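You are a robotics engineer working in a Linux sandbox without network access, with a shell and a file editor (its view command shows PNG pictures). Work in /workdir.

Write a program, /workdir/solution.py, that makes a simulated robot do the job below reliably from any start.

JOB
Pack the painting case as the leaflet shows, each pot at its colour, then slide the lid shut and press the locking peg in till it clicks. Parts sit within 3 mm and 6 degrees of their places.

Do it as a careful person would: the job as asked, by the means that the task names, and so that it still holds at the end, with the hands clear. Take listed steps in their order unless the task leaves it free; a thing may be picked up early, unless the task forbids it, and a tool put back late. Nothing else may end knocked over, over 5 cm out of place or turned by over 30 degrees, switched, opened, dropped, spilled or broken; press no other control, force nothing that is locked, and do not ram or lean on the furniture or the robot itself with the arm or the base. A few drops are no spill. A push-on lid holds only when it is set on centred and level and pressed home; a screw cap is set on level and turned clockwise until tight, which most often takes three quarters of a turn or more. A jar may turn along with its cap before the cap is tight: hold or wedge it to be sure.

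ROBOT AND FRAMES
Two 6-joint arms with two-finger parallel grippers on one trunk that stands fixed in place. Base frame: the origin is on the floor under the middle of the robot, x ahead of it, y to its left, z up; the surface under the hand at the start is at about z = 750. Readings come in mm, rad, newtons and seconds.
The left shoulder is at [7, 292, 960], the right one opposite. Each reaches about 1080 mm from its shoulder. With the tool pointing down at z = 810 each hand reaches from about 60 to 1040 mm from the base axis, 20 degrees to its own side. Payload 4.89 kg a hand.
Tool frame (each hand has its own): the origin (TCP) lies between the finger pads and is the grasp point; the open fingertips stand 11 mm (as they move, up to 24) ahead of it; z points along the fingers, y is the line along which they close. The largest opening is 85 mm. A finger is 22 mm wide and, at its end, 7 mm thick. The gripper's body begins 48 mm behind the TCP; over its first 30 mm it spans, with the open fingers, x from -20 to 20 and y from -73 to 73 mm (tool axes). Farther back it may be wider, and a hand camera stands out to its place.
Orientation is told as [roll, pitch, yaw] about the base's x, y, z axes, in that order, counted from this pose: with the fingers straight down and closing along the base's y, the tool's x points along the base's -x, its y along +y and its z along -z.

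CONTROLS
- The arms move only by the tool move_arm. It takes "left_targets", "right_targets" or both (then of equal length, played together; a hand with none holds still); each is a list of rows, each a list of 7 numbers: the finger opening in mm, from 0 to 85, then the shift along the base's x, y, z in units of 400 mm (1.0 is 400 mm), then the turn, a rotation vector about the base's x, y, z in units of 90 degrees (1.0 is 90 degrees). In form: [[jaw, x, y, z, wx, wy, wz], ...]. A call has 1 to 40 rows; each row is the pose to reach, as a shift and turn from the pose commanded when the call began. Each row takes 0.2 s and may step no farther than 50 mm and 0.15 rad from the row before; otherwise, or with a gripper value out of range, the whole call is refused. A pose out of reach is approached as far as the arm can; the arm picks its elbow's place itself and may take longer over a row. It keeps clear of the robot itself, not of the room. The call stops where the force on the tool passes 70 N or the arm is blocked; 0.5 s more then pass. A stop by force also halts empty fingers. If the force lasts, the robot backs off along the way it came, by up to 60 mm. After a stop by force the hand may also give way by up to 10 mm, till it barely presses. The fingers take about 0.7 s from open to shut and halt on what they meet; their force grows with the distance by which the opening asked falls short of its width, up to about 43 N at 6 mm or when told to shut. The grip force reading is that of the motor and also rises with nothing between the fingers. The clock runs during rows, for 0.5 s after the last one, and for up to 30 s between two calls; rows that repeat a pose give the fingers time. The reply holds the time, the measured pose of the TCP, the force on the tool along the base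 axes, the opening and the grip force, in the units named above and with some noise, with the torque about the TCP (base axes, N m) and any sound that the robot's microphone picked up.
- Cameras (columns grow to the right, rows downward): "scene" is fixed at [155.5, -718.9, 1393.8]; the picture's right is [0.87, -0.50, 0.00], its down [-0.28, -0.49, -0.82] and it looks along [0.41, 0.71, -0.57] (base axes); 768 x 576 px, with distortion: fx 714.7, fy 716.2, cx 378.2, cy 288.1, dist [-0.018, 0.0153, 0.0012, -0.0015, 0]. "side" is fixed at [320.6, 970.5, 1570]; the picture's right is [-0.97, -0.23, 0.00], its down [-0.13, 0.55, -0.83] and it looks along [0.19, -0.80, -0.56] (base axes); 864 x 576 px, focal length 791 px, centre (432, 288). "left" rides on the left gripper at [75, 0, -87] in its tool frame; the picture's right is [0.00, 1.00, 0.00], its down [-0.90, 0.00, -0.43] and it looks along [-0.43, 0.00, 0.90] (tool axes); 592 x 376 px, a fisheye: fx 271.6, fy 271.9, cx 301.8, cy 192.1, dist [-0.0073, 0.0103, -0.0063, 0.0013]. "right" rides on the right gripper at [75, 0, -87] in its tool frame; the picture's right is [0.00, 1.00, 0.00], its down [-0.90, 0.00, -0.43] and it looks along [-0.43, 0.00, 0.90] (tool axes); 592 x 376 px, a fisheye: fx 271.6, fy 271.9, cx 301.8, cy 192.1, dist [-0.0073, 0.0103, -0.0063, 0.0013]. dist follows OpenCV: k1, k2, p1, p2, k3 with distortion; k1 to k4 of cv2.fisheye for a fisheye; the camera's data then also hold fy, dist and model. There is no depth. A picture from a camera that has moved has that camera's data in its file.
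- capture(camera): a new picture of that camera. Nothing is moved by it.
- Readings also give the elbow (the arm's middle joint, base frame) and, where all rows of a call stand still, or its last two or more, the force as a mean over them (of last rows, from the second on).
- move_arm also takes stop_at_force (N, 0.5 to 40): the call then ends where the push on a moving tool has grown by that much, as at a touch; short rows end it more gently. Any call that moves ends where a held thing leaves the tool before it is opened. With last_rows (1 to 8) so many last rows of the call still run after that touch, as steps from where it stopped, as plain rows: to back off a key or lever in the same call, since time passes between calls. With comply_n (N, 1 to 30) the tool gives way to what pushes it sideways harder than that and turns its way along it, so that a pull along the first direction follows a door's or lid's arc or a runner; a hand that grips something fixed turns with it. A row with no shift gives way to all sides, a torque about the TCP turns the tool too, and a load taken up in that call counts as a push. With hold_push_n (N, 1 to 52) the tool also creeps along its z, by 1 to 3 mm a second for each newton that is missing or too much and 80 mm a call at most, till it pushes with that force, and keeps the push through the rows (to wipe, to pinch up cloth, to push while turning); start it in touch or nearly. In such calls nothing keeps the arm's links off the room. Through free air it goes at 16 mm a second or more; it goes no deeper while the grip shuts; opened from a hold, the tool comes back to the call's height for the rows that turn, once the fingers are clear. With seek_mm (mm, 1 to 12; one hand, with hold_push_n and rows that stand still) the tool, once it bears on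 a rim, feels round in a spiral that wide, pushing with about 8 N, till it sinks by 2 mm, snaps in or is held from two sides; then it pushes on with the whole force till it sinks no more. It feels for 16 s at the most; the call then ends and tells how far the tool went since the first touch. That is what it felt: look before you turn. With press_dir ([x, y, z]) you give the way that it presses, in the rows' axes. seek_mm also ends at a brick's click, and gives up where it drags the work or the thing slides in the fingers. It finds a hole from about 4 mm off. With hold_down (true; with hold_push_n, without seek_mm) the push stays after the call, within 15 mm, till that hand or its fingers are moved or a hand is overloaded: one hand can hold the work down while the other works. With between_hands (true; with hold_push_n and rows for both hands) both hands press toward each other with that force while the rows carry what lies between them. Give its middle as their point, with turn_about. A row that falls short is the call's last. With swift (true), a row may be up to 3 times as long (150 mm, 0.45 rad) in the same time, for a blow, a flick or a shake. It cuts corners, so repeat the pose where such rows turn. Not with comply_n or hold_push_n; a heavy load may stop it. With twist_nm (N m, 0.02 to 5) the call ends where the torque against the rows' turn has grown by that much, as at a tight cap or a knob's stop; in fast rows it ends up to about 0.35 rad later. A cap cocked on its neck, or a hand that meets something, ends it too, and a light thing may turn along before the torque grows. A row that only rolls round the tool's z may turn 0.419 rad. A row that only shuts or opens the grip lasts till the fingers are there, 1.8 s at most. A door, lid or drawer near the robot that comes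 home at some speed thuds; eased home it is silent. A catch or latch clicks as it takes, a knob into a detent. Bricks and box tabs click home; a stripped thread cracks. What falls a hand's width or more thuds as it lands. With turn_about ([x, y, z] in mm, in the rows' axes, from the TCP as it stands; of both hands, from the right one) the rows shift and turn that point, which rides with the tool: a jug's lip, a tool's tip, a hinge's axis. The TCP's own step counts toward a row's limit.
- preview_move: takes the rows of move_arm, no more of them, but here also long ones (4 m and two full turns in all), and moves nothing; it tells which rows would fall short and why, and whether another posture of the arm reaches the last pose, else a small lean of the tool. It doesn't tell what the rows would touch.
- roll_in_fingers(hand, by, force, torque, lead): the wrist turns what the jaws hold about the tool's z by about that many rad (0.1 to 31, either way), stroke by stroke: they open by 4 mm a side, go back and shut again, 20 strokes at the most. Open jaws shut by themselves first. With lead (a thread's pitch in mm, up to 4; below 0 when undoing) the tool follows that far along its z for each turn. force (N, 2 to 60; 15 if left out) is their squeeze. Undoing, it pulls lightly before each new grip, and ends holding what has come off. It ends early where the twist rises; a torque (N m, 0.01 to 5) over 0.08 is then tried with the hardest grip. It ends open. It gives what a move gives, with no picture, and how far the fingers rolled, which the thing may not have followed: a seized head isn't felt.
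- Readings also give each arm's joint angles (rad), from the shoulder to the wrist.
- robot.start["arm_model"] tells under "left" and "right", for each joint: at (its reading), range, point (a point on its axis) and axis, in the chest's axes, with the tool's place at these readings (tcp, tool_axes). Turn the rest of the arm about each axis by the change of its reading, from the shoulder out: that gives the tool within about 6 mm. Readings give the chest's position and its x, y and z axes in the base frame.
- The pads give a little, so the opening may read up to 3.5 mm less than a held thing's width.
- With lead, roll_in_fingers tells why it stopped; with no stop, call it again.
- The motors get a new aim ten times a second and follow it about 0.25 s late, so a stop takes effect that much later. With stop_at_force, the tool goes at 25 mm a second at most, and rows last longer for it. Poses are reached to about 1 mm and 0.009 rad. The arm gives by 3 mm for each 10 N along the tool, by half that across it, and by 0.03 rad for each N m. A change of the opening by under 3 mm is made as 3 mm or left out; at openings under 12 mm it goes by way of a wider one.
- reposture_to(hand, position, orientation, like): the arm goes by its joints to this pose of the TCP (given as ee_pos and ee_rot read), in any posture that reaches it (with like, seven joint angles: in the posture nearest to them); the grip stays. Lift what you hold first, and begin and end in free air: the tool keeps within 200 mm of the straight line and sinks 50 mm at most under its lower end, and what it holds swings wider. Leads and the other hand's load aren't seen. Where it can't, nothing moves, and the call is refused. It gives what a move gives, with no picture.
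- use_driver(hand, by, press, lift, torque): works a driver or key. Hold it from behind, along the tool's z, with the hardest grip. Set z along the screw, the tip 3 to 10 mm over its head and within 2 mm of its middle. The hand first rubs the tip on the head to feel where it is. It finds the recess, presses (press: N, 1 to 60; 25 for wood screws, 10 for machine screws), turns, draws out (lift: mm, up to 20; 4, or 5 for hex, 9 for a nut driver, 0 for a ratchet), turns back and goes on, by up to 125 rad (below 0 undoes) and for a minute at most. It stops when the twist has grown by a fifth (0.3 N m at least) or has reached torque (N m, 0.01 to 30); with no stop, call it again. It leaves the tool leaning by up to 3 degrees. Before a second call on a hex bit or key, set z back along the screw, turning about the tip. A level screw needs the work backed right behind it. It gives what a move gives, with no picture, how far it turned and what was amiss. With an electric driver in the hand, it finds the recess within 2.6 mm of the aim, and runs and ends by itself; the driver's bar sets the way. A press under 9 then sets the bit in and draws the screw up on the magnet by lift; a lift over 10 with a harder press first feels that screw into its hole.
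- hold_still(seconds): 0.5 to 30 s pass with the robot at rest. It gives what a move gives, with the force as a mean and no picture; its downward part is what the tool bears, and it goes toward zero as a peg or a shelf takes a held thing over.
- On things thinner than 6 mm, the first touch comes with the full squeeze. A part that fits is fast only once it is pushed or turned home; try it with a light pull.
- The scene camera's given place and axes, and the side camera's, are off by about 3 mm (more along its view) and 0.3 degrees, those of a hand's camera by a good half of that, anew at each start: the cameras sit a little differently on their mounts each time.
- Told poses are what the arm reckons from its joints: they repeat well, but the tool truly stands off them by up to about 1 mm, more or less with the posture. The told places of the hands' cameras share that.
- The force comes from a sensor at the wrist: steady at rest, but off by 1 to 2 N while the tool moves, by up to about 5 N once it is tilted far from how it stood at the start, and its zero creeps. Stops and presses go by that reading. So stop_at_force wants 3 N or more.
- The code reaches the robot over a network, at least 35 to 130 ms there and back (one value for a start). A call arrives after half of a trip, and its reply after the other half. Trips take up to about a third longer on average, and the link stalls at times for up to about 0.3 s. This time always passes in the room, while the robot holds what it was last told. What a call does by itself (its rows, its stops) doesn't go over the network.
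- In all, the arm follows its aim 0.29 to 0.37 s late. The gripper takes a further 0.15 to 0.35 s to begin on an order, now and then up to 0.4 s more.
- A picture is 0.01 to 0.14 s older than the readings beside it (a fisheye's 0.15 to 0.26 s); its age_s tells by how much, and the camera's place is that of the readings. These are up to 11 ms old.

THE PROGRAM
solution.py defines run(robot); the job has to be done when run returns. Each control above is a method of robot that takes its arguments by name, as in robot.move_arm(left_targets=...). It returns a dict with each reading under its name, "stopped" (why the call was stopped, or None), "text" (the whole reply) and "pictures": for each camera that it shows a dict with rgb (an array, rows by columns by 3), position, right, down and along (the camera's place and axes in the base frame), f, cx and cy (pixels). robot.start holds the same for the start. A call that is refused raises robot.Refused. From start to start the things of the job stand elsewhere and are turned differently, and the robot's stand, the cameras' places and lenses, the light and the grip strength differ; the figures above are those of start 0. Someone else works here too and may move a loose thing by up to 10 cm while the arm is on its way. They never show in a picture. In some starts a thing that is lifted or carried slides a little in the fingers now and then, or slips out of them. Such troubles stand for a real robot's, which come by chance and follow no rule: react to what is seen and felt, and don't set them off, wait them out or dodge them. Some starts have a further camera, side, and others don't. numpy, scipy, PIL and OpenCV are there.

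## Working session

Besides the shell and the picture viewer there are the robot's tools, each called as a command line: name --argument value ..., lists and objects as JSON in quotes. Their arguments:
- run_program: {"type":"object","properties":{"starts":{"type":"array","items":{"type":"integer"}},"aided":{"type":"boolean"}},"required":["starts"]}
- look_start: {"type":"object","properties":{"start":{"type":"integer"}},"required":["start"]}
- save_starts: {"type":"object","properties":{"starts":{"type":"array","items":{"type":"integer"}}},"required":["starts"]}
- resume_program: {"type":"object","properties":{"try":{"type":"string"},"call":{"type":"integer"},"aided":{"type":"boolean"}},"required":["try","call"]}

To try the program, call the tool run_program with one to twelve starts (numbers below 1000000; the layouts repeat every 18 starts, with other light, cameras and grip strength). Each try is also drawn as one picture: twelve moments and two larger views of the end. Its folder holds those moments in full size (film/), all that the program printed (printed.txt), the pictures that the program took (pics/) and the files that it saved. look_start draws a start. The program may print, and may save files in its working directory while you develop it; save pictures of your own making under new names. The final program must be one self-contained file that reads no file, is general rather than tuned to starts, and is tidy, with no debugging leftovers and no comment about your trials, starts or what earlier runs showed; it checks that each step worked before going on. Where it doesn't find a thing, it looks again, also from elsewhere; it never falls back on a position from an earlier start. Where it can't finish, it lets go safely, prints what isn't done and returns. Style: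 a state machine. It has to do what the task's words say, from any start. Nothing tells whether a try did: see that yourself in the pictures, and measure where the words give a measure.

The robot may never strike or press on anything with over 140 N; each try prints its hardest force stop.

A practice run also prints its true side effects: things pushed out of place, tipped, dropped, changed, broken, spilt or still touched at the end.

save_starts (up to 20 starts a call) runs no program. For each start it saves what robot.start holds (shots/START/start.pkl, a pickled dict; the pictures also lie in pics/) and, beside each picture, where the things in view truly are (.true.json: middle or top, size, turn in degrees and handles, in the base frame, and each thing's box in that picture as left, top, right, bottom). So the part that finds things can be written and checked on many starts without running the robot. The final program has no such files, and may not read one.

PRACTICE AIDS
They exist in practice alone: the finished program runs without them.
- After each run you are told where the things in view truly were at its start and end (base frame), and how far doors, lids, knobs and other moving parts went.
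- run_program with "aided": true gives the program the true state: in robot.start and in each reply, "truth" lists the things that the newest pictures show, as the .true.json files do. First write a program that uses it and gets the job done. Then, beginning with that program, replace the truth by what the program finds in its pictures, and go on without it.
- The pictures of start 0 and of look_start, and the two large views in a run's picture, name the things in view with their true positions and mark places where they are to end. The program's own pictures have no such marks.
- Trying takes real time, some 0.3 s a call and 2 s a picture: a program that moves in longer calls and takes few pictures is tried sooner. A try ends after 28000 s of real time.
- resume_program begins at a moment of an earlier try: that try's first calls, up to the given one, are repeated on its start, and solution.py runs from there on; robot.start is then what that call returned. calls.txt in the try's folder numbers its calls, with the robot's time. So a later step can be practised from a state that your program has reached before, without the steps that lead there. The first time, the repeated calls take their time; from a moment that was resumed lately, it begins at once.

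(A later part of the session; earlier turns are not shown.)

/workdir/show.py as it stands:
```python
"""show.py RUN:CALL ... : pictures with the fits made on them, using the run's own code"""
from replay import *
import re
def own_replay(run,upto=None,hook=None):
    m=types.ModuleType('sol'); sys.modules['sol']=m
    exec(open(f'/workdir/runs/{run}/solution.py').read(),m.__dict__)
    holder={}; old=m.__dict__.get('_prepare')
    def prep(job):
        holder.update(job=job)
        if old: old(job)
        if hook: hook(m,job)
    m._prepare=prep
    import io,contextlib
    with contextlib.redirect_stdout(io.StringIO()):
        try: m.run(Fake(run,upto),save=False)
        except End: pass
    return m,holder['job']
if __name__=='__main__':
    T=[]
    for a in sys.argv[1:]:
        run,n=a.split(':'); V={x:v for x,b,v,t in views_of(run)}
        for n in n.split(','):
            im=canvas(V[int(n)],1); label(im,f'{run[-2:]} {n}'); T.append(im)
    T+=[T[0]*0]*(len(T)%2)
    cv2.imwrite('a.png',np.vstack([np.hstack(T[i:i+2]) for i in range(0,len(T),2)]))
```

```bash
cd /workdir && grep -n "!!" runs/024_start54/log.txt | head -20; cat t17.py; cat mkresume.py resume.py | head -70; cat once.py
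```

```text
187:!! INJECTED yellow pot
210:!! yellow pot: the fingers met something on their way down
232:!! yellow pot: the fingers met something on their way down
254:!! yellow pot: the fingers met something on their way down
276:!! yellow pot: the fingers met something on their way down
304:!! yellow pot: the fingers met something on their way down
329:!! yellow pot: the fingers met something on their way down
354:!! yellow pot: the fingers met something on their way down
377:!! yellow pot: the fingers met something on their way down
388:!! Stopping: the yellow pot could not be put in its place
393:!! Not in place: yellow pot, green pot, candle, candle, brush, lid, peg
from dev import *
import time,types
rd={f'{s}_{k}':v for s in('left','right') for k,v in(('ee_pos',[500,0,1000]),('ee_rot',[0,0,0]))}
job=Job(types.SimpleNamespace(start=rd)); job.case=pose((600,0,759)); job.parts=leaflet_steps(POT_COLOURS); job.arm=job.right
for p in job.parts[:2]: p.packed=True
job.part=job.parts[2]; rng=np.random.default_rng(int(sys.argv[1]))
obstacles = [(FITTINGS, job.case), *job.packed_solids()]
def free(f): return min(s.gap(fr,carry(f,POT.whole.edges),5) for s,fr in obstacles)>0
for k in range(20):
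    while True:
        f=job.case@pose((rng.uniform(-50,50),rng.uniform(-100,30),18.6),turn(Z,rng.uniform(0,360))@LYING)
        if free(f): break
    d=np.cross(Z,f[:3,2])*rng.choice([-1,1])
    if k%4:
        while free(shifted(f,d)): f=shifted(f,d)
    job.whereabouts=f; t=time.time(); g=job.plan_grip()
    print(f[:2,3]-job.case[:2,3],'%4.0f'%(heading(f[:3,2])%180),g.purpose,'room %.1f cost %.1f w %.0f'%(clearance(g,obstacles),g.cost,g.width),'%.1fs'%(time.time()-t),flush=True)
"""mkresume.py RUN STATE [nth=-1] [part name] : adds the job's state at that moment to resume.py; prints the call to resume from"""
from show import *
import base64,zlib,json,os
def snapshot(job):
    A=lambda a:dict(mount=dict(a.mount.__dict__),opening=a.opening,gripped_width=a.gripped_width,aim=a.aim)
    rd={k:v for k,v in job.readings.items() if k not in('pictures','truth','arm_model')}
    return pickle.loads(pickle.dumps(dict(arms=[A(job.left),A(job.right)],side=job.arm.side,case=job.case,parts=[(p.tint,p.packed,p.setbacks) for p in job.parts],part=job.parts.index(job.part),
      plain={k:getattr(job,k) for k in('sightings','whereabouts','held','misses','troubled','bare') if hasattr(job,k)},grip=job.grip and dict(job.grip.__dict__),readings=rd)))
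if __name__=='__main__':
    table=pickle.load(open('resume.pkl','rb')) if os.path.exists('resume.pkl') and '+' in sys.argv else []
    for spec in sys.argv[1:]:
        if spec=='+': continue
        run,state,*rest=spec.split(':'); part=rest[0] if rest else ''; nth=int(rest[1]) if len(rest)>1 else 0; snaps=[]
        def hook(m,job):
            f=getattr(job,state)
            def w():
                if part in job.part.name:
                    snaps.append((len(job.robot.calls),snapshot(job)))
                    if len(snaps)>nth: raise End()
                return f()
            setattr(job,state,w)
        own_replay(run,None,hook); n,s=snaps[nth]; s['state']=state; table.append(s); print(run,'call',n)
    pickle.dump(table,open('resume.pkl','wb'))
    open('resume.py','w').write(f'''
def _prepare(job):
    import base64, zlib
    table = _pk.loads(zlib.decompress(base64.b64decode({base64.b64encode(zlib.compress(pickle.dumps(table)))!r})))
    now = job.robot.start
    s = min(table, key=lambda s: abs(s['readings']['clock'] - now['clock']) + sum(norm(np.subtract(s['readings'][k], now.get(k, s['readings'][k]))) for k in ('left_ee_pos', 'right_ee_pos')))
    job.readings.update(s['readings']); job.case = s['case']; job.parts = leaflet_steps([t for t, _, _ in s['parts'][2:6]]); job.part = job.parts[s['part']]
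    for p, (t, packed, setbacks) in zip(job.parts, s['parts']): p.packed, p.setbacks = packed, setbacks
    for a, d in zip((job.left, job.right), s['arms']): a.mount.__dict__.update(d.pop('mount')); a.__dict__.update(d)
    job.arm = getattr(job, s['side']); job.__dict__.update(s['plain']); job.grip = Grip(**s["grip"]) if s["grip"] and "opening" in s["grip"] else None; job.state_name = ''
    job.find_case = lambda: getattr(job, s['state'])
    if '_inject' in globals(): _inject(job)
''')

def _prepare(job):
    import base64, zlib
    table = _pk.loads(zlib.decompress(base64.b64decode(b'eJztnAdYE8vax0NRUOwN8agndlFA0kGUWWtU7IrXBhgwEBAIkESKiEixxoYR7OVYOTZsqKhMFOzH3hUVxN4CoihK+WZbaAknlnOf797vy/PIbnbfnfnPf2ZLfr6z0aYr9nkziI+bqutMVVelqSgkQKaivtQKkCoC5Sp8tbbU21smlquULQIVAUHhdh5e0hCxXYDCX+4rCgkRhauU9TxCxF7SQJk8ROElVy1XKWsRkSqlWeBUMmS5yoURr+pn5Kmaqxqt6upi5GISr5JYKGtNlYcHifFDjL0dVPPnkXtNlEa9VMOHDx9Shj7EHxeGXOU5v19LBlba6LDrFhDdyHWDmUsGZJxhZIYOLAUqtFtZSxwSIg1RSepK6uO1SRrSddVGXyzn97Png2tpvRc/B31O1HnRtvg+uLjNI3JYVGvMup7TCdMh08CZs8nsbvMvgVTXOP7iJg8hUaqpl0gm11Eo3oBmSDa3XLakpS7R9XpvjAIXms8EH7vGEEIVSjNpkDjQN9BH5eKqrO8T4hsUJJ7qEeo7VS5RDVeaiHwDdNRn6mI6h2hGdJeNad3KyjRwxxJl9068YZBBffqv3GB0oyAGo7dTcYDen5YRMqLtGwXGqPIpIz4a+D5m8qrPmxZX21/5k0e2AY0MSS38j5luayzx3tLzwQuQtNbfTwvjQjustL4GooP7fjxtUQy6fXpmXlZQBKReVm4Fo68A8wsr104fA8HRcJm71bPTRD9JOujW0Q11QPdrs0G33Bngi2M0KV5i5+Iq6TFcYl+TzQ2vxYhxWxTPsuvzowbB+l0/+g4qZYK5vCGPmi2Pxz42fx0pQ9vVoveTcZtN2C9Nv7y3gX9tLHTxaDFc/Xmu94n0L0zYyDo4T/DBBlqPlbzHy/O4FPl2d4SBNouVpjLfqWJ0SoX4+kjQSYgPR3GNw6MBqRuMo3Q3JHVDGDzvbOqNOCyf1A3SKd21Sd1gkymv9JmQo/5C6gZNKN02pG6wKKis8YpTcw3SrawVJAqRE1cTZS3PEGlooGqeC2OuSjKZWChNPf0VYnKT0iREPJVarR0u9veXhlLfavmEiMWBqvkuRviXUImvXIy+4KX4zCfDgxQhQf7URqVpkG/gNGod1SmSycgvyEJcjMqlFlLlL/INJK5qdWS4n+gclOFfJSI3lUTsVqOv23N6/HV672zQqo/DhvaKHNh48/p822uvgTCjbG2oczwmSth6+VA7b9C6VuvMWLQ9b0ZeK6YiB3QYb6ZcVH+guse5Rh3/RP1vuz1qhHe9qXCd1Z1Z4+/MBl/6/3XwAWueQb6KJB5IpBf6F1izWPvPhWmsqRrQxbvQ2LLWOXB76uDYPJ9kYLrlxI3jikjs9/TwXq9anYO/JdcrbhagAeomtwK6LokB287NSTwum6b+OvptgnezHXB1ysJ9DXYlwNVr7o9J+KQBGYnPg8e0MFAs6kF/X3QXQVL9apbb2nxzlpmrC/ByvmV7BHnU2eL+mndZ0aDNyuFnNTZzsdldE27f8VoGPVhdFTk3o0F2UmLaglIN6PDgw8kss2C115Vat6+WaqA4LPv0mZcjYEb/+xlPRcvg0VZeE3PqGuqtf80i914OSPVFJ4J9+6PL3Dkz4KuAaZenesfBF6UpCwVjo7Gvmsz1Ox5FgBduLQ8vQnHNW1yoc29TNOSDYrMeRzD1yTdrQz1j4sCftzy2DpoVDZY233RxNIq7m8ZRBhvqqWSyGxrq6MwIx231QSdYTZL3Raw8qGwpBx/mea+/jHyNaVmyhbNdBkPSLR707TwLG/Tp8ZTxpl7gWl6E+/A1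MnjwzobRT5CkwtU3X3Vc5I8F5d7+LQcdJ18+wqRrRzm0mzFv1dfrnmB53Mzru4cYJrkmfdda7eialeYOCiXOex+hep7b1Fu39bQCJvqkb5rKm41tVx5lSK3mwpnWfWtFPlDA/bnjT0xG+vJtuzxwWuGPdWkjeTUdHXds0Ihl59Pd4HLRpWGJbedCcHlP8ZIRhukTK5QWoRJxiFjkKVWga1ZNeunjqpbEwT/onlC1fHpt9Sr0sRqu1qfj0l/o83KBQXqVphKx/9QaZToN9LM88uAwGF40qpMwSwOTLV9s/XogCDKcUx0CC69Dn5dnZo9H21f0SrQ8/eAwxAZ82XLkYN4xqp7oP7ffje/00gEOsFrj7r4pCPj4t1n6HtnMXJYq7enU2zCZtQN8ZTKxDD35Kc3lIVKFpz9+nVfgg9c3iLgGm8qlUn8D/GYwmjv96zQHCTg9wdNKrVIC88lPWg1JisdKwL6Rl9D2u8e3SDCpFXDrJQiShkeCzB12lql9vdUzsix7dIqIhDNFnjcTVEq47JOLpRGKb2XlsudRl/mGNaQW+WTm0lppht9wpOj+i99SvKahe5dcGqTn2RB/ABp/Wt5r8LG8Y5fubukdtbHncapYSD4FmqMhN5W+AynNZKgs9ByIngBN5eIwuWp8VxMGw8tf6jWtJ5PNYts51PUXe8s9xGIPJKEncxLfnm/HtmFyePZ2DjZMR4HATuCmDQmRylGIvZ29DRP9sWeTCwcqwFsa4iUu38/D/9AHB4hFgUw6wBZFOOB7WUQJPDYVJJeGBCvoAAFROFkFiwogLOvJdODZsakqUUPFIXTNqEBys58U3SCYokAff7GMLI7FciQqJKpF8lh2DrgElp2jAx9f8AQsGyYRx6Gb6+8pDUUHszh8/AAum437wuIgRxzd6hLPTRVcc7S346ICeI52jrhrPDt+hRitbfYcohKtczw6iHaGRVrHJ8K0RVQyD/ULh4hhE0FcNh1VyT2ytVR1LDqkon9UxVUMtKe2V3HQ3o7DIfvKgaV1kM3lEEaySQf5RJ0ctoO25ZSDbIEDfoAtBznpiFvI4tnZU0FMoiIZU4Q/oTFFTLkiJJBJXDKZcomYiZ/KXWTMCKbUGy/Ijo93oC3HjsNC5nhJxDI5E3WAr9xXGkgPPFviryPeE3SIKIxoBO0u+cfNhjqAVXUDvdUN3RNrEaeKSoj54dfaVauVFhVOF/xBVIjF5BN7hJjiLX69vSTEFi8itojLg9EIIILpa4AQTPEcdj0/uVgIoskVsbLCSVQlNpteee5NfOiCyR4nguG+N/Ftj4x6KwSqiBzhnmYzhCCOXKELJi83Qsx1KKFS2bjaCaQSgqNUKxtXO43IWtKnnzvoOL6REJyt2zto8526FUQWv1smCUlpJwRlZ7Zr1u23FYKi9lefTekzXwiPk7toJcS4IL0TUUdjEV7EzU6IrZhLeVev4ilGRscvJ4PUwwqo6MWRRGMqRtNWA8ly+XG/qK9CqLVaTjtiUeGsI4Pz6GbkcsiiIbWiLbqi2Yep1gM1+ts7aIsQxlUpuqrbTaqfbiqtefTean6DWyASeScTgidJi0Y8dppawe+C3DGfL9+zFIISgQtyfD3yu9UGvH+E4GZJQeqATRe1YioYHjyFPFytaEAMJSGmUhJbxMoGlc+nymOQvmcKsUVllC8VTi48tpKN2uPoFXHlEV01rvLuanFisdIOHzqGXy3I1tYe3wj1/Qehug45FMXKhlXuRmR/HqTPmfQjo/DzCJ1yZMeKlY2qXoLJjnm9ZHLXT6eWoPFyhxgLQngfLyIiR6zs8Z0XNlKqaX7ytxf+C4XqunO7G9cbnCZWtqFu3UzfQCb6rctk85hdCRMkosCp1iplDF4OIYkpDdQWyvRCu33QUZ7hTJGMGaDwkuDLUPRPJJsmnupERHpJAwJQKSgMf/BgBqLi/X3FMrogVB0Sh35liW3wg71FIagd0kAf/Iu2Ih90oimUtWRyEfoFrawtE4tCvCQqhSHQTz/3cvg77tWS4f6sS0GTAhht2ck8a3AGZGSm7V/zIO/vYZ2fhRGDMb+fvfXBQcdOqhkYp9HEmSebmqiHLjrXO5N1Efo/+ph4flwwDM7KVG2qnwoEDRstzT+R+qt43XMzGZg5Pgq8Hzb3Z3kd1ZJo+sGPUeVzra939kPhbKzy1vLfDZnD9rx6XlAd2dHlzfy6/d3h1YYjOz9jpAdfmqKlTo8oxTWyO7+GOo+u0HPRXSTjOnkWgZMb+rL2rHkAhuXmuIcGfAC8O/luZdevwZ0PriU9vr8Cvru9ObXf/hmEPr8WejW1IUqtV3wvCNxeEwVG9ptHtsivHdrh4urXHi2G+3XQeXylfvi6ZdqnIvT8/81PM9Jhhxf4LJsjaRXTEC4u3OvS50Us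5v5J7uaItkdeaFWI4sCm39SFS0yNYNSxdirA7qmunWPksjG0IcjsF775haURbCqBpTjT2+cSdY4j/0eYHi29iJQOSijpX0jpILX3Pfm2LrGYGykdzqSk/0FKBwE80DDyAlttSkqHtPQmpHRg0f9eL/7xn8N6fiOQRj1kj8R3NNmbX5nsMaqQPb+JeGN/BO6Z6Id7fmON8P/k+Bt/L49tqv52PQTMft713pPEt7D+8C3MwzALdDfa+2diUBzmsHxtcIv0+eCA26WtDdRZoGxRX5ZN4lswP+OWxd52Q9V7xj2x6Y+GwiG37Da+zhNAp/ovs1r1XAgErywzXAxEJSK/8YZITWS2cS0L1QBWUf8lKxzPwp63XZ9MfuMFOGFOD0p3xGA++bm/hfc4C9rOsmZNk2pA04ZKlx1PtoPa16UHHIKmqetGdl7r1HMOzL/stcm333a4F/ab3eCzBnS0iB2WYW+o1NGEVL9xhij2/eb8vmeJBridWnjezDoGuq24l7zbbBWYcshtb2JeFJZe91hmr4uzQP9vj0+HIyULotdPTjbeDmoF5e19lOOrHnyqVkaE7yr43MOn2aUX22A9zsHzAz5pAIxaVHiQb6hikSFS83KvHtr0TgM+sHbsifmWAnpPblyvqHsM6D2h6c4zZ2ZiQxcffLXwbQoM6+dmlPZGA7qor274ErMSRk0/bvchV6ouW1WUXjolHoa+M0pt9yAJKBc4xI1FTV/ISVu/v/N3k1M/N0NEZ+7XvJEr3eHliIWRKjQIjS79cdrEMw6kzMqyMpodj2UImjdcfSMJ3t00ts2k0Dhwy2lcmAcSleQDxkg7B6s9p/dLyCzRwKnCs623pE8EbtF9gmzuJsFkdUFsYplhFweRn4chUhvUvq5egK47Q46P3tHTxh++OtNle2REHLQ8eSDn6cCZmDWHafFm0TRgvsq43xEUx/JpeWZOQRS0tKz38NwETL3zHnv3+7lx4FV2idm1K1Hg0pm2wkn4f794Lto/2NzQoTCCkKoFqcR1Rz9LpbXHfvh87aZkBBjz9DHjKbK5Ses0n9/+kkNvJleTXnsW1vJsY7V54Fooce87sPCZHErV4wcdL9aAxM8Dzh9vFYCNa9N94+1iDSzyanDQ6uwQqLGa0sxBuhYW8k5FXDJwbPyNxN5LR868MM8dTLr07clnJNHKVPb7utdTYJdebxLz7szAbsY7XegfMBms9fl96q3cKfCPrTc8vyD70r1WPTTe74+1qLuMg98hu5X5DbyQ5A4vyF6f/91tMnh/0MNtycBfSlSrPBzphqroply1ikr7OT3V+qQQi+xfAVVppR45pTZnOqfAtKW12Ts1Gjj04pW8g+KJkHH7i6zf06cQ/cp6tRttVxUeUJ7tnAK6KocH8o4WabmqiWny4b1bW4FuKW09nMdPBLZH7YQlyOyNd0cl3XL793DVyq4zorelxC79hDS05g93v3/HF8aAppPnyGdhM2PGfcWRfMq6QfEOSz84T107J3NC8XQ4f1Va4ork6eqbJ8L7iYqnA2/f9gfgHV/w6fPTBTdRfKngaLFxu38SrdKPqA5LLZxK6lkeD2ufU/RuR4kTVbKBdLVbOV1l8QTV6CqPx7Vj4XSVZScg6aqjDrpqz6UgFMEKWVXwKtpIoj+CxHH0AFY2l2J/RFEOVQkriVZtKyyqIVZ73YjVXi9i5RBc0p5XzlgduUgFm2wQzlhJTSwOtwpjdeDiYJDL4uNtYnHQV/vqiJXDx5GyLZuP41FHARdvug7Eyq2EWKsCVluKS/NIJToJK+Ue8pYwj6UTsDqUd4Euvsr5Xr7KtSd1sXha99AoIfgqDla1fJVbDo21fJXrSIwIDsee5Ksc+3+Gr9INRpU58gljfh1f9Tqqj6/OHklhVcU3mvotoRBUNb4KgijWR18RhHCkPr4Kz5OwUwgp6ikENziVCq6A/LRYFVZdqcZXyWuUTr5Kq9LLV0/W7viwR6uNQrB7v22DcaZWFVBYGUX3MIY5q/OrsFtCUNQD33QeHYW+3yz5qIOvujpSbDrCiFpZsZEoTydfjX1K1qXuSRmCLQ6hgLMOvkpbreWrtFYdfBVm082gV2jTdfJVmseV94xevjqG6LEf5av3aGqeTdVY7vendUQXCEHJC/+F/VbMrsBXqaN08VVpZxKrquV7aL56jjJFF18tb+B5reUMCmn/F/HVyxRWpTG5EByk+1M3X9UeAW5QfBVox8v/Jb5aTaSA2ZVs/v8ikQpJ8b8R/6qDnC/6HQHqifyD9a9+hIyvu9b2sP1gCP41JiDi505/PFqbUAyU6X9OPXIuG7g4TRvatD8Du7Lb/9iQKDV4/HV8xoAPq6E6dPu/rAec+1X4d5BfGAiImQGsS+N/Hv8a14h/vXt48I+N0I9/H196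NWRR3fAq+7Vx0G2LSfa2td+Df40p/GusF/8aG4B/dR5doedee1p/7LTjE1jEz5A6jz4F/NZ1+G3Mp7cw6OlAmeTGAWAd3NGkSc818EPQRfNNM/+CJP7Vq6kNUWq9uKQwwPeKAAvj5tD415jEv8YE/tV5fKV+8D8TMQr/rRPc6ELHdp38IDZ5b6i5OwPsOnff+3P3WCym3fvsDmj7zlWhQ1AckGe6jOcu7QTDRgT/PtfZBntkXA8ssGTAjSfblsUt7wRv/h7+Bce/+41d/Hf9U/iXlB5MSgdhlPS+pHRIDKEesVg8KR0kU9JDSeng7cO1e27ucMaekNIBLf0eKR0QQ+hn8K8Rjn+N9eLfqomdRuX4d15F/Ety5IlEQUaV8K+RIfjXvCb8a0yAyvHkYjS5GEcuRMY1IivS+xn9jxxxQF59Nrlk7TdoITQxWjvJ1iIALlnUZ3sT6UxMtsbVK/nyAsCGCi/zfA1gSJ5mx3D2wDmbJ0769i+xOuNp1J7TqcHgyNqtm/fZ7AHSI3nWe1Fck4/nb+YM+wEkaIho4zZvQwqLPcFtm+2nWhVqYA8TR+mQdslwvzKtz8YHsRiz40iRl/ESaOMV1q9bp2SYXrB6u80nDdibMW2zYJVQnXCt+ac6aGw3L27w0EQ9ATZv7Tx4BncJfH4pq3aPPw3lbB6GSOWYjPFOQP5uiHYdZnPYCxa273IkcEIcqOW8rutkj5lYkPyPpap0T9DhdoavGMV1YALFzmnzQFEz3n0/qT020yyhXUtJHGxxUDHK32MeHDJxrbsJivvCVxurWhqMBI2rIEHiu6Eoy7hGlEV8bP4OZdnoUUrlB2K/BmWRSkemzDrf8H4YHCtIu99qkCtkzWVvuoO6e0rRROGu/LZYt5crwo9cvACt5w8fGjlEA8JjE7J25TKpFDZG9LjgWdfHou11bip3Jl68ADqN3cN39AuH2UbeUw57sw1T+tMoi2xL2JEx009MweCGCy+P45fjUV4jc+Gt5+nKw70LyiTx2MAeqf0alGpgR6cx7Y+LMGBj7Ts3dlgiHCkrOj/psq86a1P3VPRd2xvbRp2fg8cHrUjs0PulYeNHi7LqfB/KIm+346WnbuQ1GHF8xKoDrUyvrz1WSk3JMAxl2ZSjLI6AbcfRgbLwvDh7Np755ihwsOPqQVm25UjLXlAtV5BLEQUSx1RnWfZ2HBKJCMiSHHUlC5Kwh68PZbG+M1uQzSGzD7nlMMYRx1o4yhKQKItMrWNz2FVQlsCRRFkOWpSlI1uQxSFyCbkESRFwceeqkCxbQ7IFyZxDimjZ68kWJAvhUe7xq8EsnNhV9FcHzGJ9N8wSkDCL7VgOs8gsQQceT4sCURzfsTrMEuAG2nJoGMgW2LF/DGZx8fxEW44d15FVQ7Igi4RZ9r8SZoX2J7O+dMEs4uwWYuEUKMAWL/9bmAXpFRC5C4c/4dVhFrhXFSSUA5bqyYLaHME99A9zfTBrIKHyx5IFL48zbblcflwItldLFizDc9dazBVijAZ4kEIIiohf5e5CeIkkXzpg1pgiGma1o2HWZv3JgrHWVJCNN+20rHJGXwWr4XclC9Jea6kW3TBdMAs9O1M9Q6do6k8WpNz+QZj1iGooyKZSMcv9/kTnCJbgOWrCPeXwEDwiOslPF8wKLCbJq1p2kvJSdZyCUzUmC2qpFraY9uW/B2aB27TN2v6k0kH1JgveoHNKnxBxvYWQOu9+FGaZ4ECydieh2oLOrP1/mPVPiWTZ/wc4yWL97xP578WCvdhmySmvQXTwBeudpzWQ4Re9KPdQgQFYMJ/CgtxerqtXnYYewwqiWn27B3fEwdnMw40x0zNvjo50VwOnrJTbzi0Wwzmdbj/sdXbFr8KC6XukYOKTKLAtdd5PY0GyJdGb51oT+GjpwbaemKo5MN64tI9kYweQK56XFpcajdV2Wt25I9pu2bQzkar3LvvKuRFmL9Lv7+0UzeSL1Pu4NqZBGzvAg/00+/cxXqT/9fxDEV6e8aHz2bcU34EFX1JY8LVeBJdvABb8pBcLUj2X519/RPKml9DxTtzNVQdeQ1+jhxNb2RirzV5NWL26UypYlsFngbrj4TOPY7Vir54ns0KL9WoyMSGwoG2pAuT1nAn8JDQWNDMhsKC5CY4F65jox4L5NePZM7EtXM4oZ1XxsfxX+8esv5xmrYxS6/EXMkWfJKEbvhcLmuKXh7+jgpTy9eQIAm7UCDIlRxAcuIE1enDqbKy0JzGCYNPKI8h5y+2X/N9z3dT7yREE0iuPIHBIUtr/8YmfpII8k6pU0MiA6d7zKk73JgvC8I6uQgUNSgo1q4EK9jQhAKAzuXAgF73IhdCkJmpFeR++oGTbt1INaBZb+9S8CwvA7Xe5Sx4Xzwb3UwTXrV6HY0ObPrhy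QrIAJiX1XhBXogFp4/2YCWEr4B6f160brg9RL1aHOQxeGAO5k/dnsieuAGXTgus8QXHq928ap7G/nwr2M0R0aO7L0pz2/rBOnYtTTEo0cLnp4mOH/deAJG/NBkbDOMyu4FRa33eb4dZD3o3CFqwBFy0bZN8o1AB25oXlSx1C1fljDh1KL9JA58Ettj9e6gUeubvZxXzeDHPAwT96WRqK2gYYItWzy6OcQDQWv87P7jLRbDQc9uyu/7biueDpA+Mn0UMjsKHBJkMepowEhze2f3oRxbUDsew+CZFgyckeKQ9Tpqinw30J8Yx5MEHUM61XfCSM2nyS2RvFNbhvNVZhMBXkmVSmgpgh0pM22mu2zGCBqz1bqa601YDfJ63s2PvyJTDmlXjziFnRmFFccG3B5SD4eOfwAzy03dy1V8GJthp4pf/5hqn5E9RrzjQaiM+3VV0x6mV1eSCckbQlusWqILDT68mgOrsMlG4gucyvmVwu+atPt13oXlS1Cnrtrv3SxjboXqRPiqSgqGOD4F9CLimldZ5fC8xKHgSsJ57eGhHcHKbvbOdNvA5FIEy0XsTE7lo/VB/YcQx4RtioLa5qwNM+YS7djNi96LpaH+N2wbfzvR45oTi4ziQyp86VQYAR0Jen3M8xTOnPkkuqLfsHDr1685UIPNOMLP6K2jDO/usxsUehc1pJs+NWrSOxLe2zrZPQ9l6+TvvrvRbBCQ9NTKZ8i4UnT+wY6GYkwji9V3b0+har7Q2PxbNs16L4rCV79w5+/53kssV3kUvqieBq6eM1vO0fnZqEs2PVF7ccMyJLNpBc2lcgl1yeHbcqueQQ5NIWn9lLADgOPtW2OrpkV8zCY+vLwiOxGVdPGh6HxG98EtRxONXz8FiV0vCqznTm0imEhqXhoZrICbo8R0H5PF02m0BvrHJ0ieIEjlXIJZtLpI+x+VwSvLFYOtAlz55HKOY6OJLY19HOQS+8rLioPtOZbDGHtk8HvGQRE8RtSQKMozqBXnpJTexm/zS8xMXwKGjNp+c6s1EtRBKeoyPlIYmauTxBVX7JJXuUa88ic/HIXMbv4xGoGDQk+US2ox2b71hDKp49SS/Zv5JeKhJJDFWdXkanEOehUC2qTTM1fwoIVaeXVdPCtGytplQ8aoazEN7TSy9p7lghFU/fVGeSu/xQKh54dkEd2yRwpRDkUmlf2naAAmIu7kQhKGkSiM/LLaeX4FmaOw9EvtdBLwNbU2mMQbNpmDZLP72ctYwMUkcl0k6v15uKp6WXoOqKLnpZQNMoLZbSel0TvaRnfAPVP0Iv4UOKBMO9yNrWu8zL/cYYYfiM5oFCUIbPa75wEvlN8Uz4kJwgrYte9q9H0cvwtpSF2tzHGlPxyutdbET58h9AL+sTQHG0UG1MJ4PqTsW71RZHj78L4VP65KG26KWX+TTmpMEnPH0Kn/2c8aP0koKWQjWFMf9D6SW/Cr0chIfjj5roODT2mUQD6CJ0avGVEXLwPch0mQL9hkWyxP8PSv9DGaSp6Jr1tjeA+fDpBcGDl4AxZMCJ+j0/GsAgHxLMyf7V7We76j4+DidGM5JuiAtAqtcl8wR+Lsw6sNvZVbYPODQbtXmjsRrKDh9JCcjM/FUMUi6OBn9ciABDOvz0mySplkTvnXGMeJkkfXk7vhLr0II3DICHTyZdeRmD0dupl0Rqf2koOIp8J2Y4RsVrj6fLswhq862ZoewL5zE3TUgGeVsnrzPRel8zg8zReXSFnlsm5z2LXvYA5Jk/6D55eQ5YxYlQOEtfw8O1dvdd90ANfSYsnBO3+BjoO23DvwZvzCBTE1/q1aQhGeSX1ZGgcUIEaD4pjmKQBSSD/EgwyE81MEiqH5Ydf5dZiny791HRZiscBQOTsy7/dv29c/G15xObp8VjZhEZS7aj7RZxinQUB45uyn37XtoRJr5u2ObPEDe189Shh6aFvk+f02Lys+lBHWEvqR/Bgpef8Tw2IPSfSU2kpC8hpYO7lHR/Uno6MYTOxWHmpHRQj5KeRkoHyWuSFz42wrCepHTnuZR0J1I6IIYQ/EkI2c70F6Qm4gXZmP4DqYmdTQne2I1cdCQXXckFx7Qm0kR5P8XO4vmuEg1o221T0YspK8Fwz5sbht8dAq2s/Jhi2Uzsy7I4n5NeK2F8x5zIScUa0HTn3dJk9wQ4WKmKndLUR62MEEwGux1BwCev+8GeCWCt04dru0s14PbpYYc78r4fQvYwRHR99axvbS1C4LVvbOk1NEZfNsrp1W2GHO6Y/fzD0+x47Ewz2z0neswBiz78cfjDLjl8qlEJ/NCAGPaiwXhpplh95tXIxCB0nOfkiatKrgWDOZc6PxzgNAccvMcZHPDS0NnKLEOktnlfdmU+qrpHYsTjL80lMHbGiPfuT+Pg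wjBRO+mgaMxqcW9RsrEE+N+u27oQxTUKv2w3qNFw+JC5crBTCxY2Kuf1nFPP4sAfdc89NW8+DLhf/bN0GYpLSrnWbUAjQyFkO9PKENLG9DtSE6mW0CXqrKjlnCpKqqQmytzU+hQSrzbs/UsAH6U0a12oC2+UBGwx9Wz87GxpulQqP1WI36Lyx25c26ENljC91GwGFgdufJk5fRXyMuV990u2rlu0s2zbmTZyXIq289a/tFNgcdDiz/OCWFQe8/yJrwqXf1NqItWWJlPmK7sMHgFcc/tZ4JfjlccajO7w5YUz5+P7vndN52IZt5MvStD2jgv/JU8bPAI+9O0+9nTsPHjKtf/+gYd91fyhOxqeiZ2n7Q3X6SK1L4pPerAoL+jpP5qaSN1uj5zNXuXAsOoV1tg070rz5U5l35WayK4A+Bw51QAf355DJOHZs3C8hKcm6uN7BKniadPrqqcmkoRKD99Dm6kQArZxdc2y5ROFkxSMUy0xkfOdc2zZ5PRQFr/8LXwOHFYlMkXyRLZ9VbzHYgvwNzpy2cTL+FgchwozWyu8x5DEeyyWA2kdT0duog7vBDrm2ZLW4H9Zel5lSLy+kExP5BBhHEddgI9K6+RpszsNnWzL0pefyOaRkJRdYbIth3yZIZ+ttRGfBsyvlp/I55EvM+STB3KQn6wfy08UOHJqnmxb/jbDXz3bNkwv4ot5TE2yDW9Gv81Q9beID8rphEJ5ZRKnK2mOxk5Ai52qIz46LxGsr7JSDfGN+XHEBy/GE+hDCDLXbM0d8/lKBRpT4kK8xbAicqLfZkhwwaRFOhCfB/1awgg1WQy2Ymk1aFf+NsMjFJ9yW07Pa56hN0FRh9XaXNDqs221XmtXimpAfNokUJr1Qb2Ir6bZttp8UL0JilfxBLv8P4Ug+y+y6eV+f6ISQkEJjV1pv8GVSIIX6UJ8QUvJw9XToynDVWrKcF2IL5quTrvy3zjbFmThbyacbC2Ed+hkz0f0yaNnti317kIhzMaP7FoohIVkpuKPIj6t1P+fbft/MvfvPw8Oiu3+B081BFc=')))
    now = job.robot.start
    s = min(table, key=lambda s: abs(s['readings']['clock'] - now['clock']) + sum(norm(np.subtract(s['readings'][k], now.get(k, s['readings'][k]))) for k in ('left_ee_pos', 'right_ee_pos')))
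    job.readings.update(s['readings']); job.case = s['case']; job.parts = leaflet_steps([t for t, _, _ in s['parts'][2:6]]); job.part = job.parts[s['part']]
    for p, (t, packed, setbacks) in zip(job.parts, s['parts']): p.packed, p.setbacks = packed, setbacks
    for a, d in zip((job.left, job.right), s['arms']): a.mount.__dict__.update(d.pop('mount')); a.__dict__.update(d)
    job.arm = getattr(job, s['side']); job.__dict__.update(s['plain']); job.grip = Grip(**s["grip"]) if s["grip"] and "opening" in s["grip"] else None; job.state_name = ''
    job.find_case = lambda: getattr(job, s['state'])
    if '_inject' in globals(): _inject(job)

def _inject(job):
    choose = job.choose; part = job.part
    job.choose = lambda: None if part.packed else choose()
```

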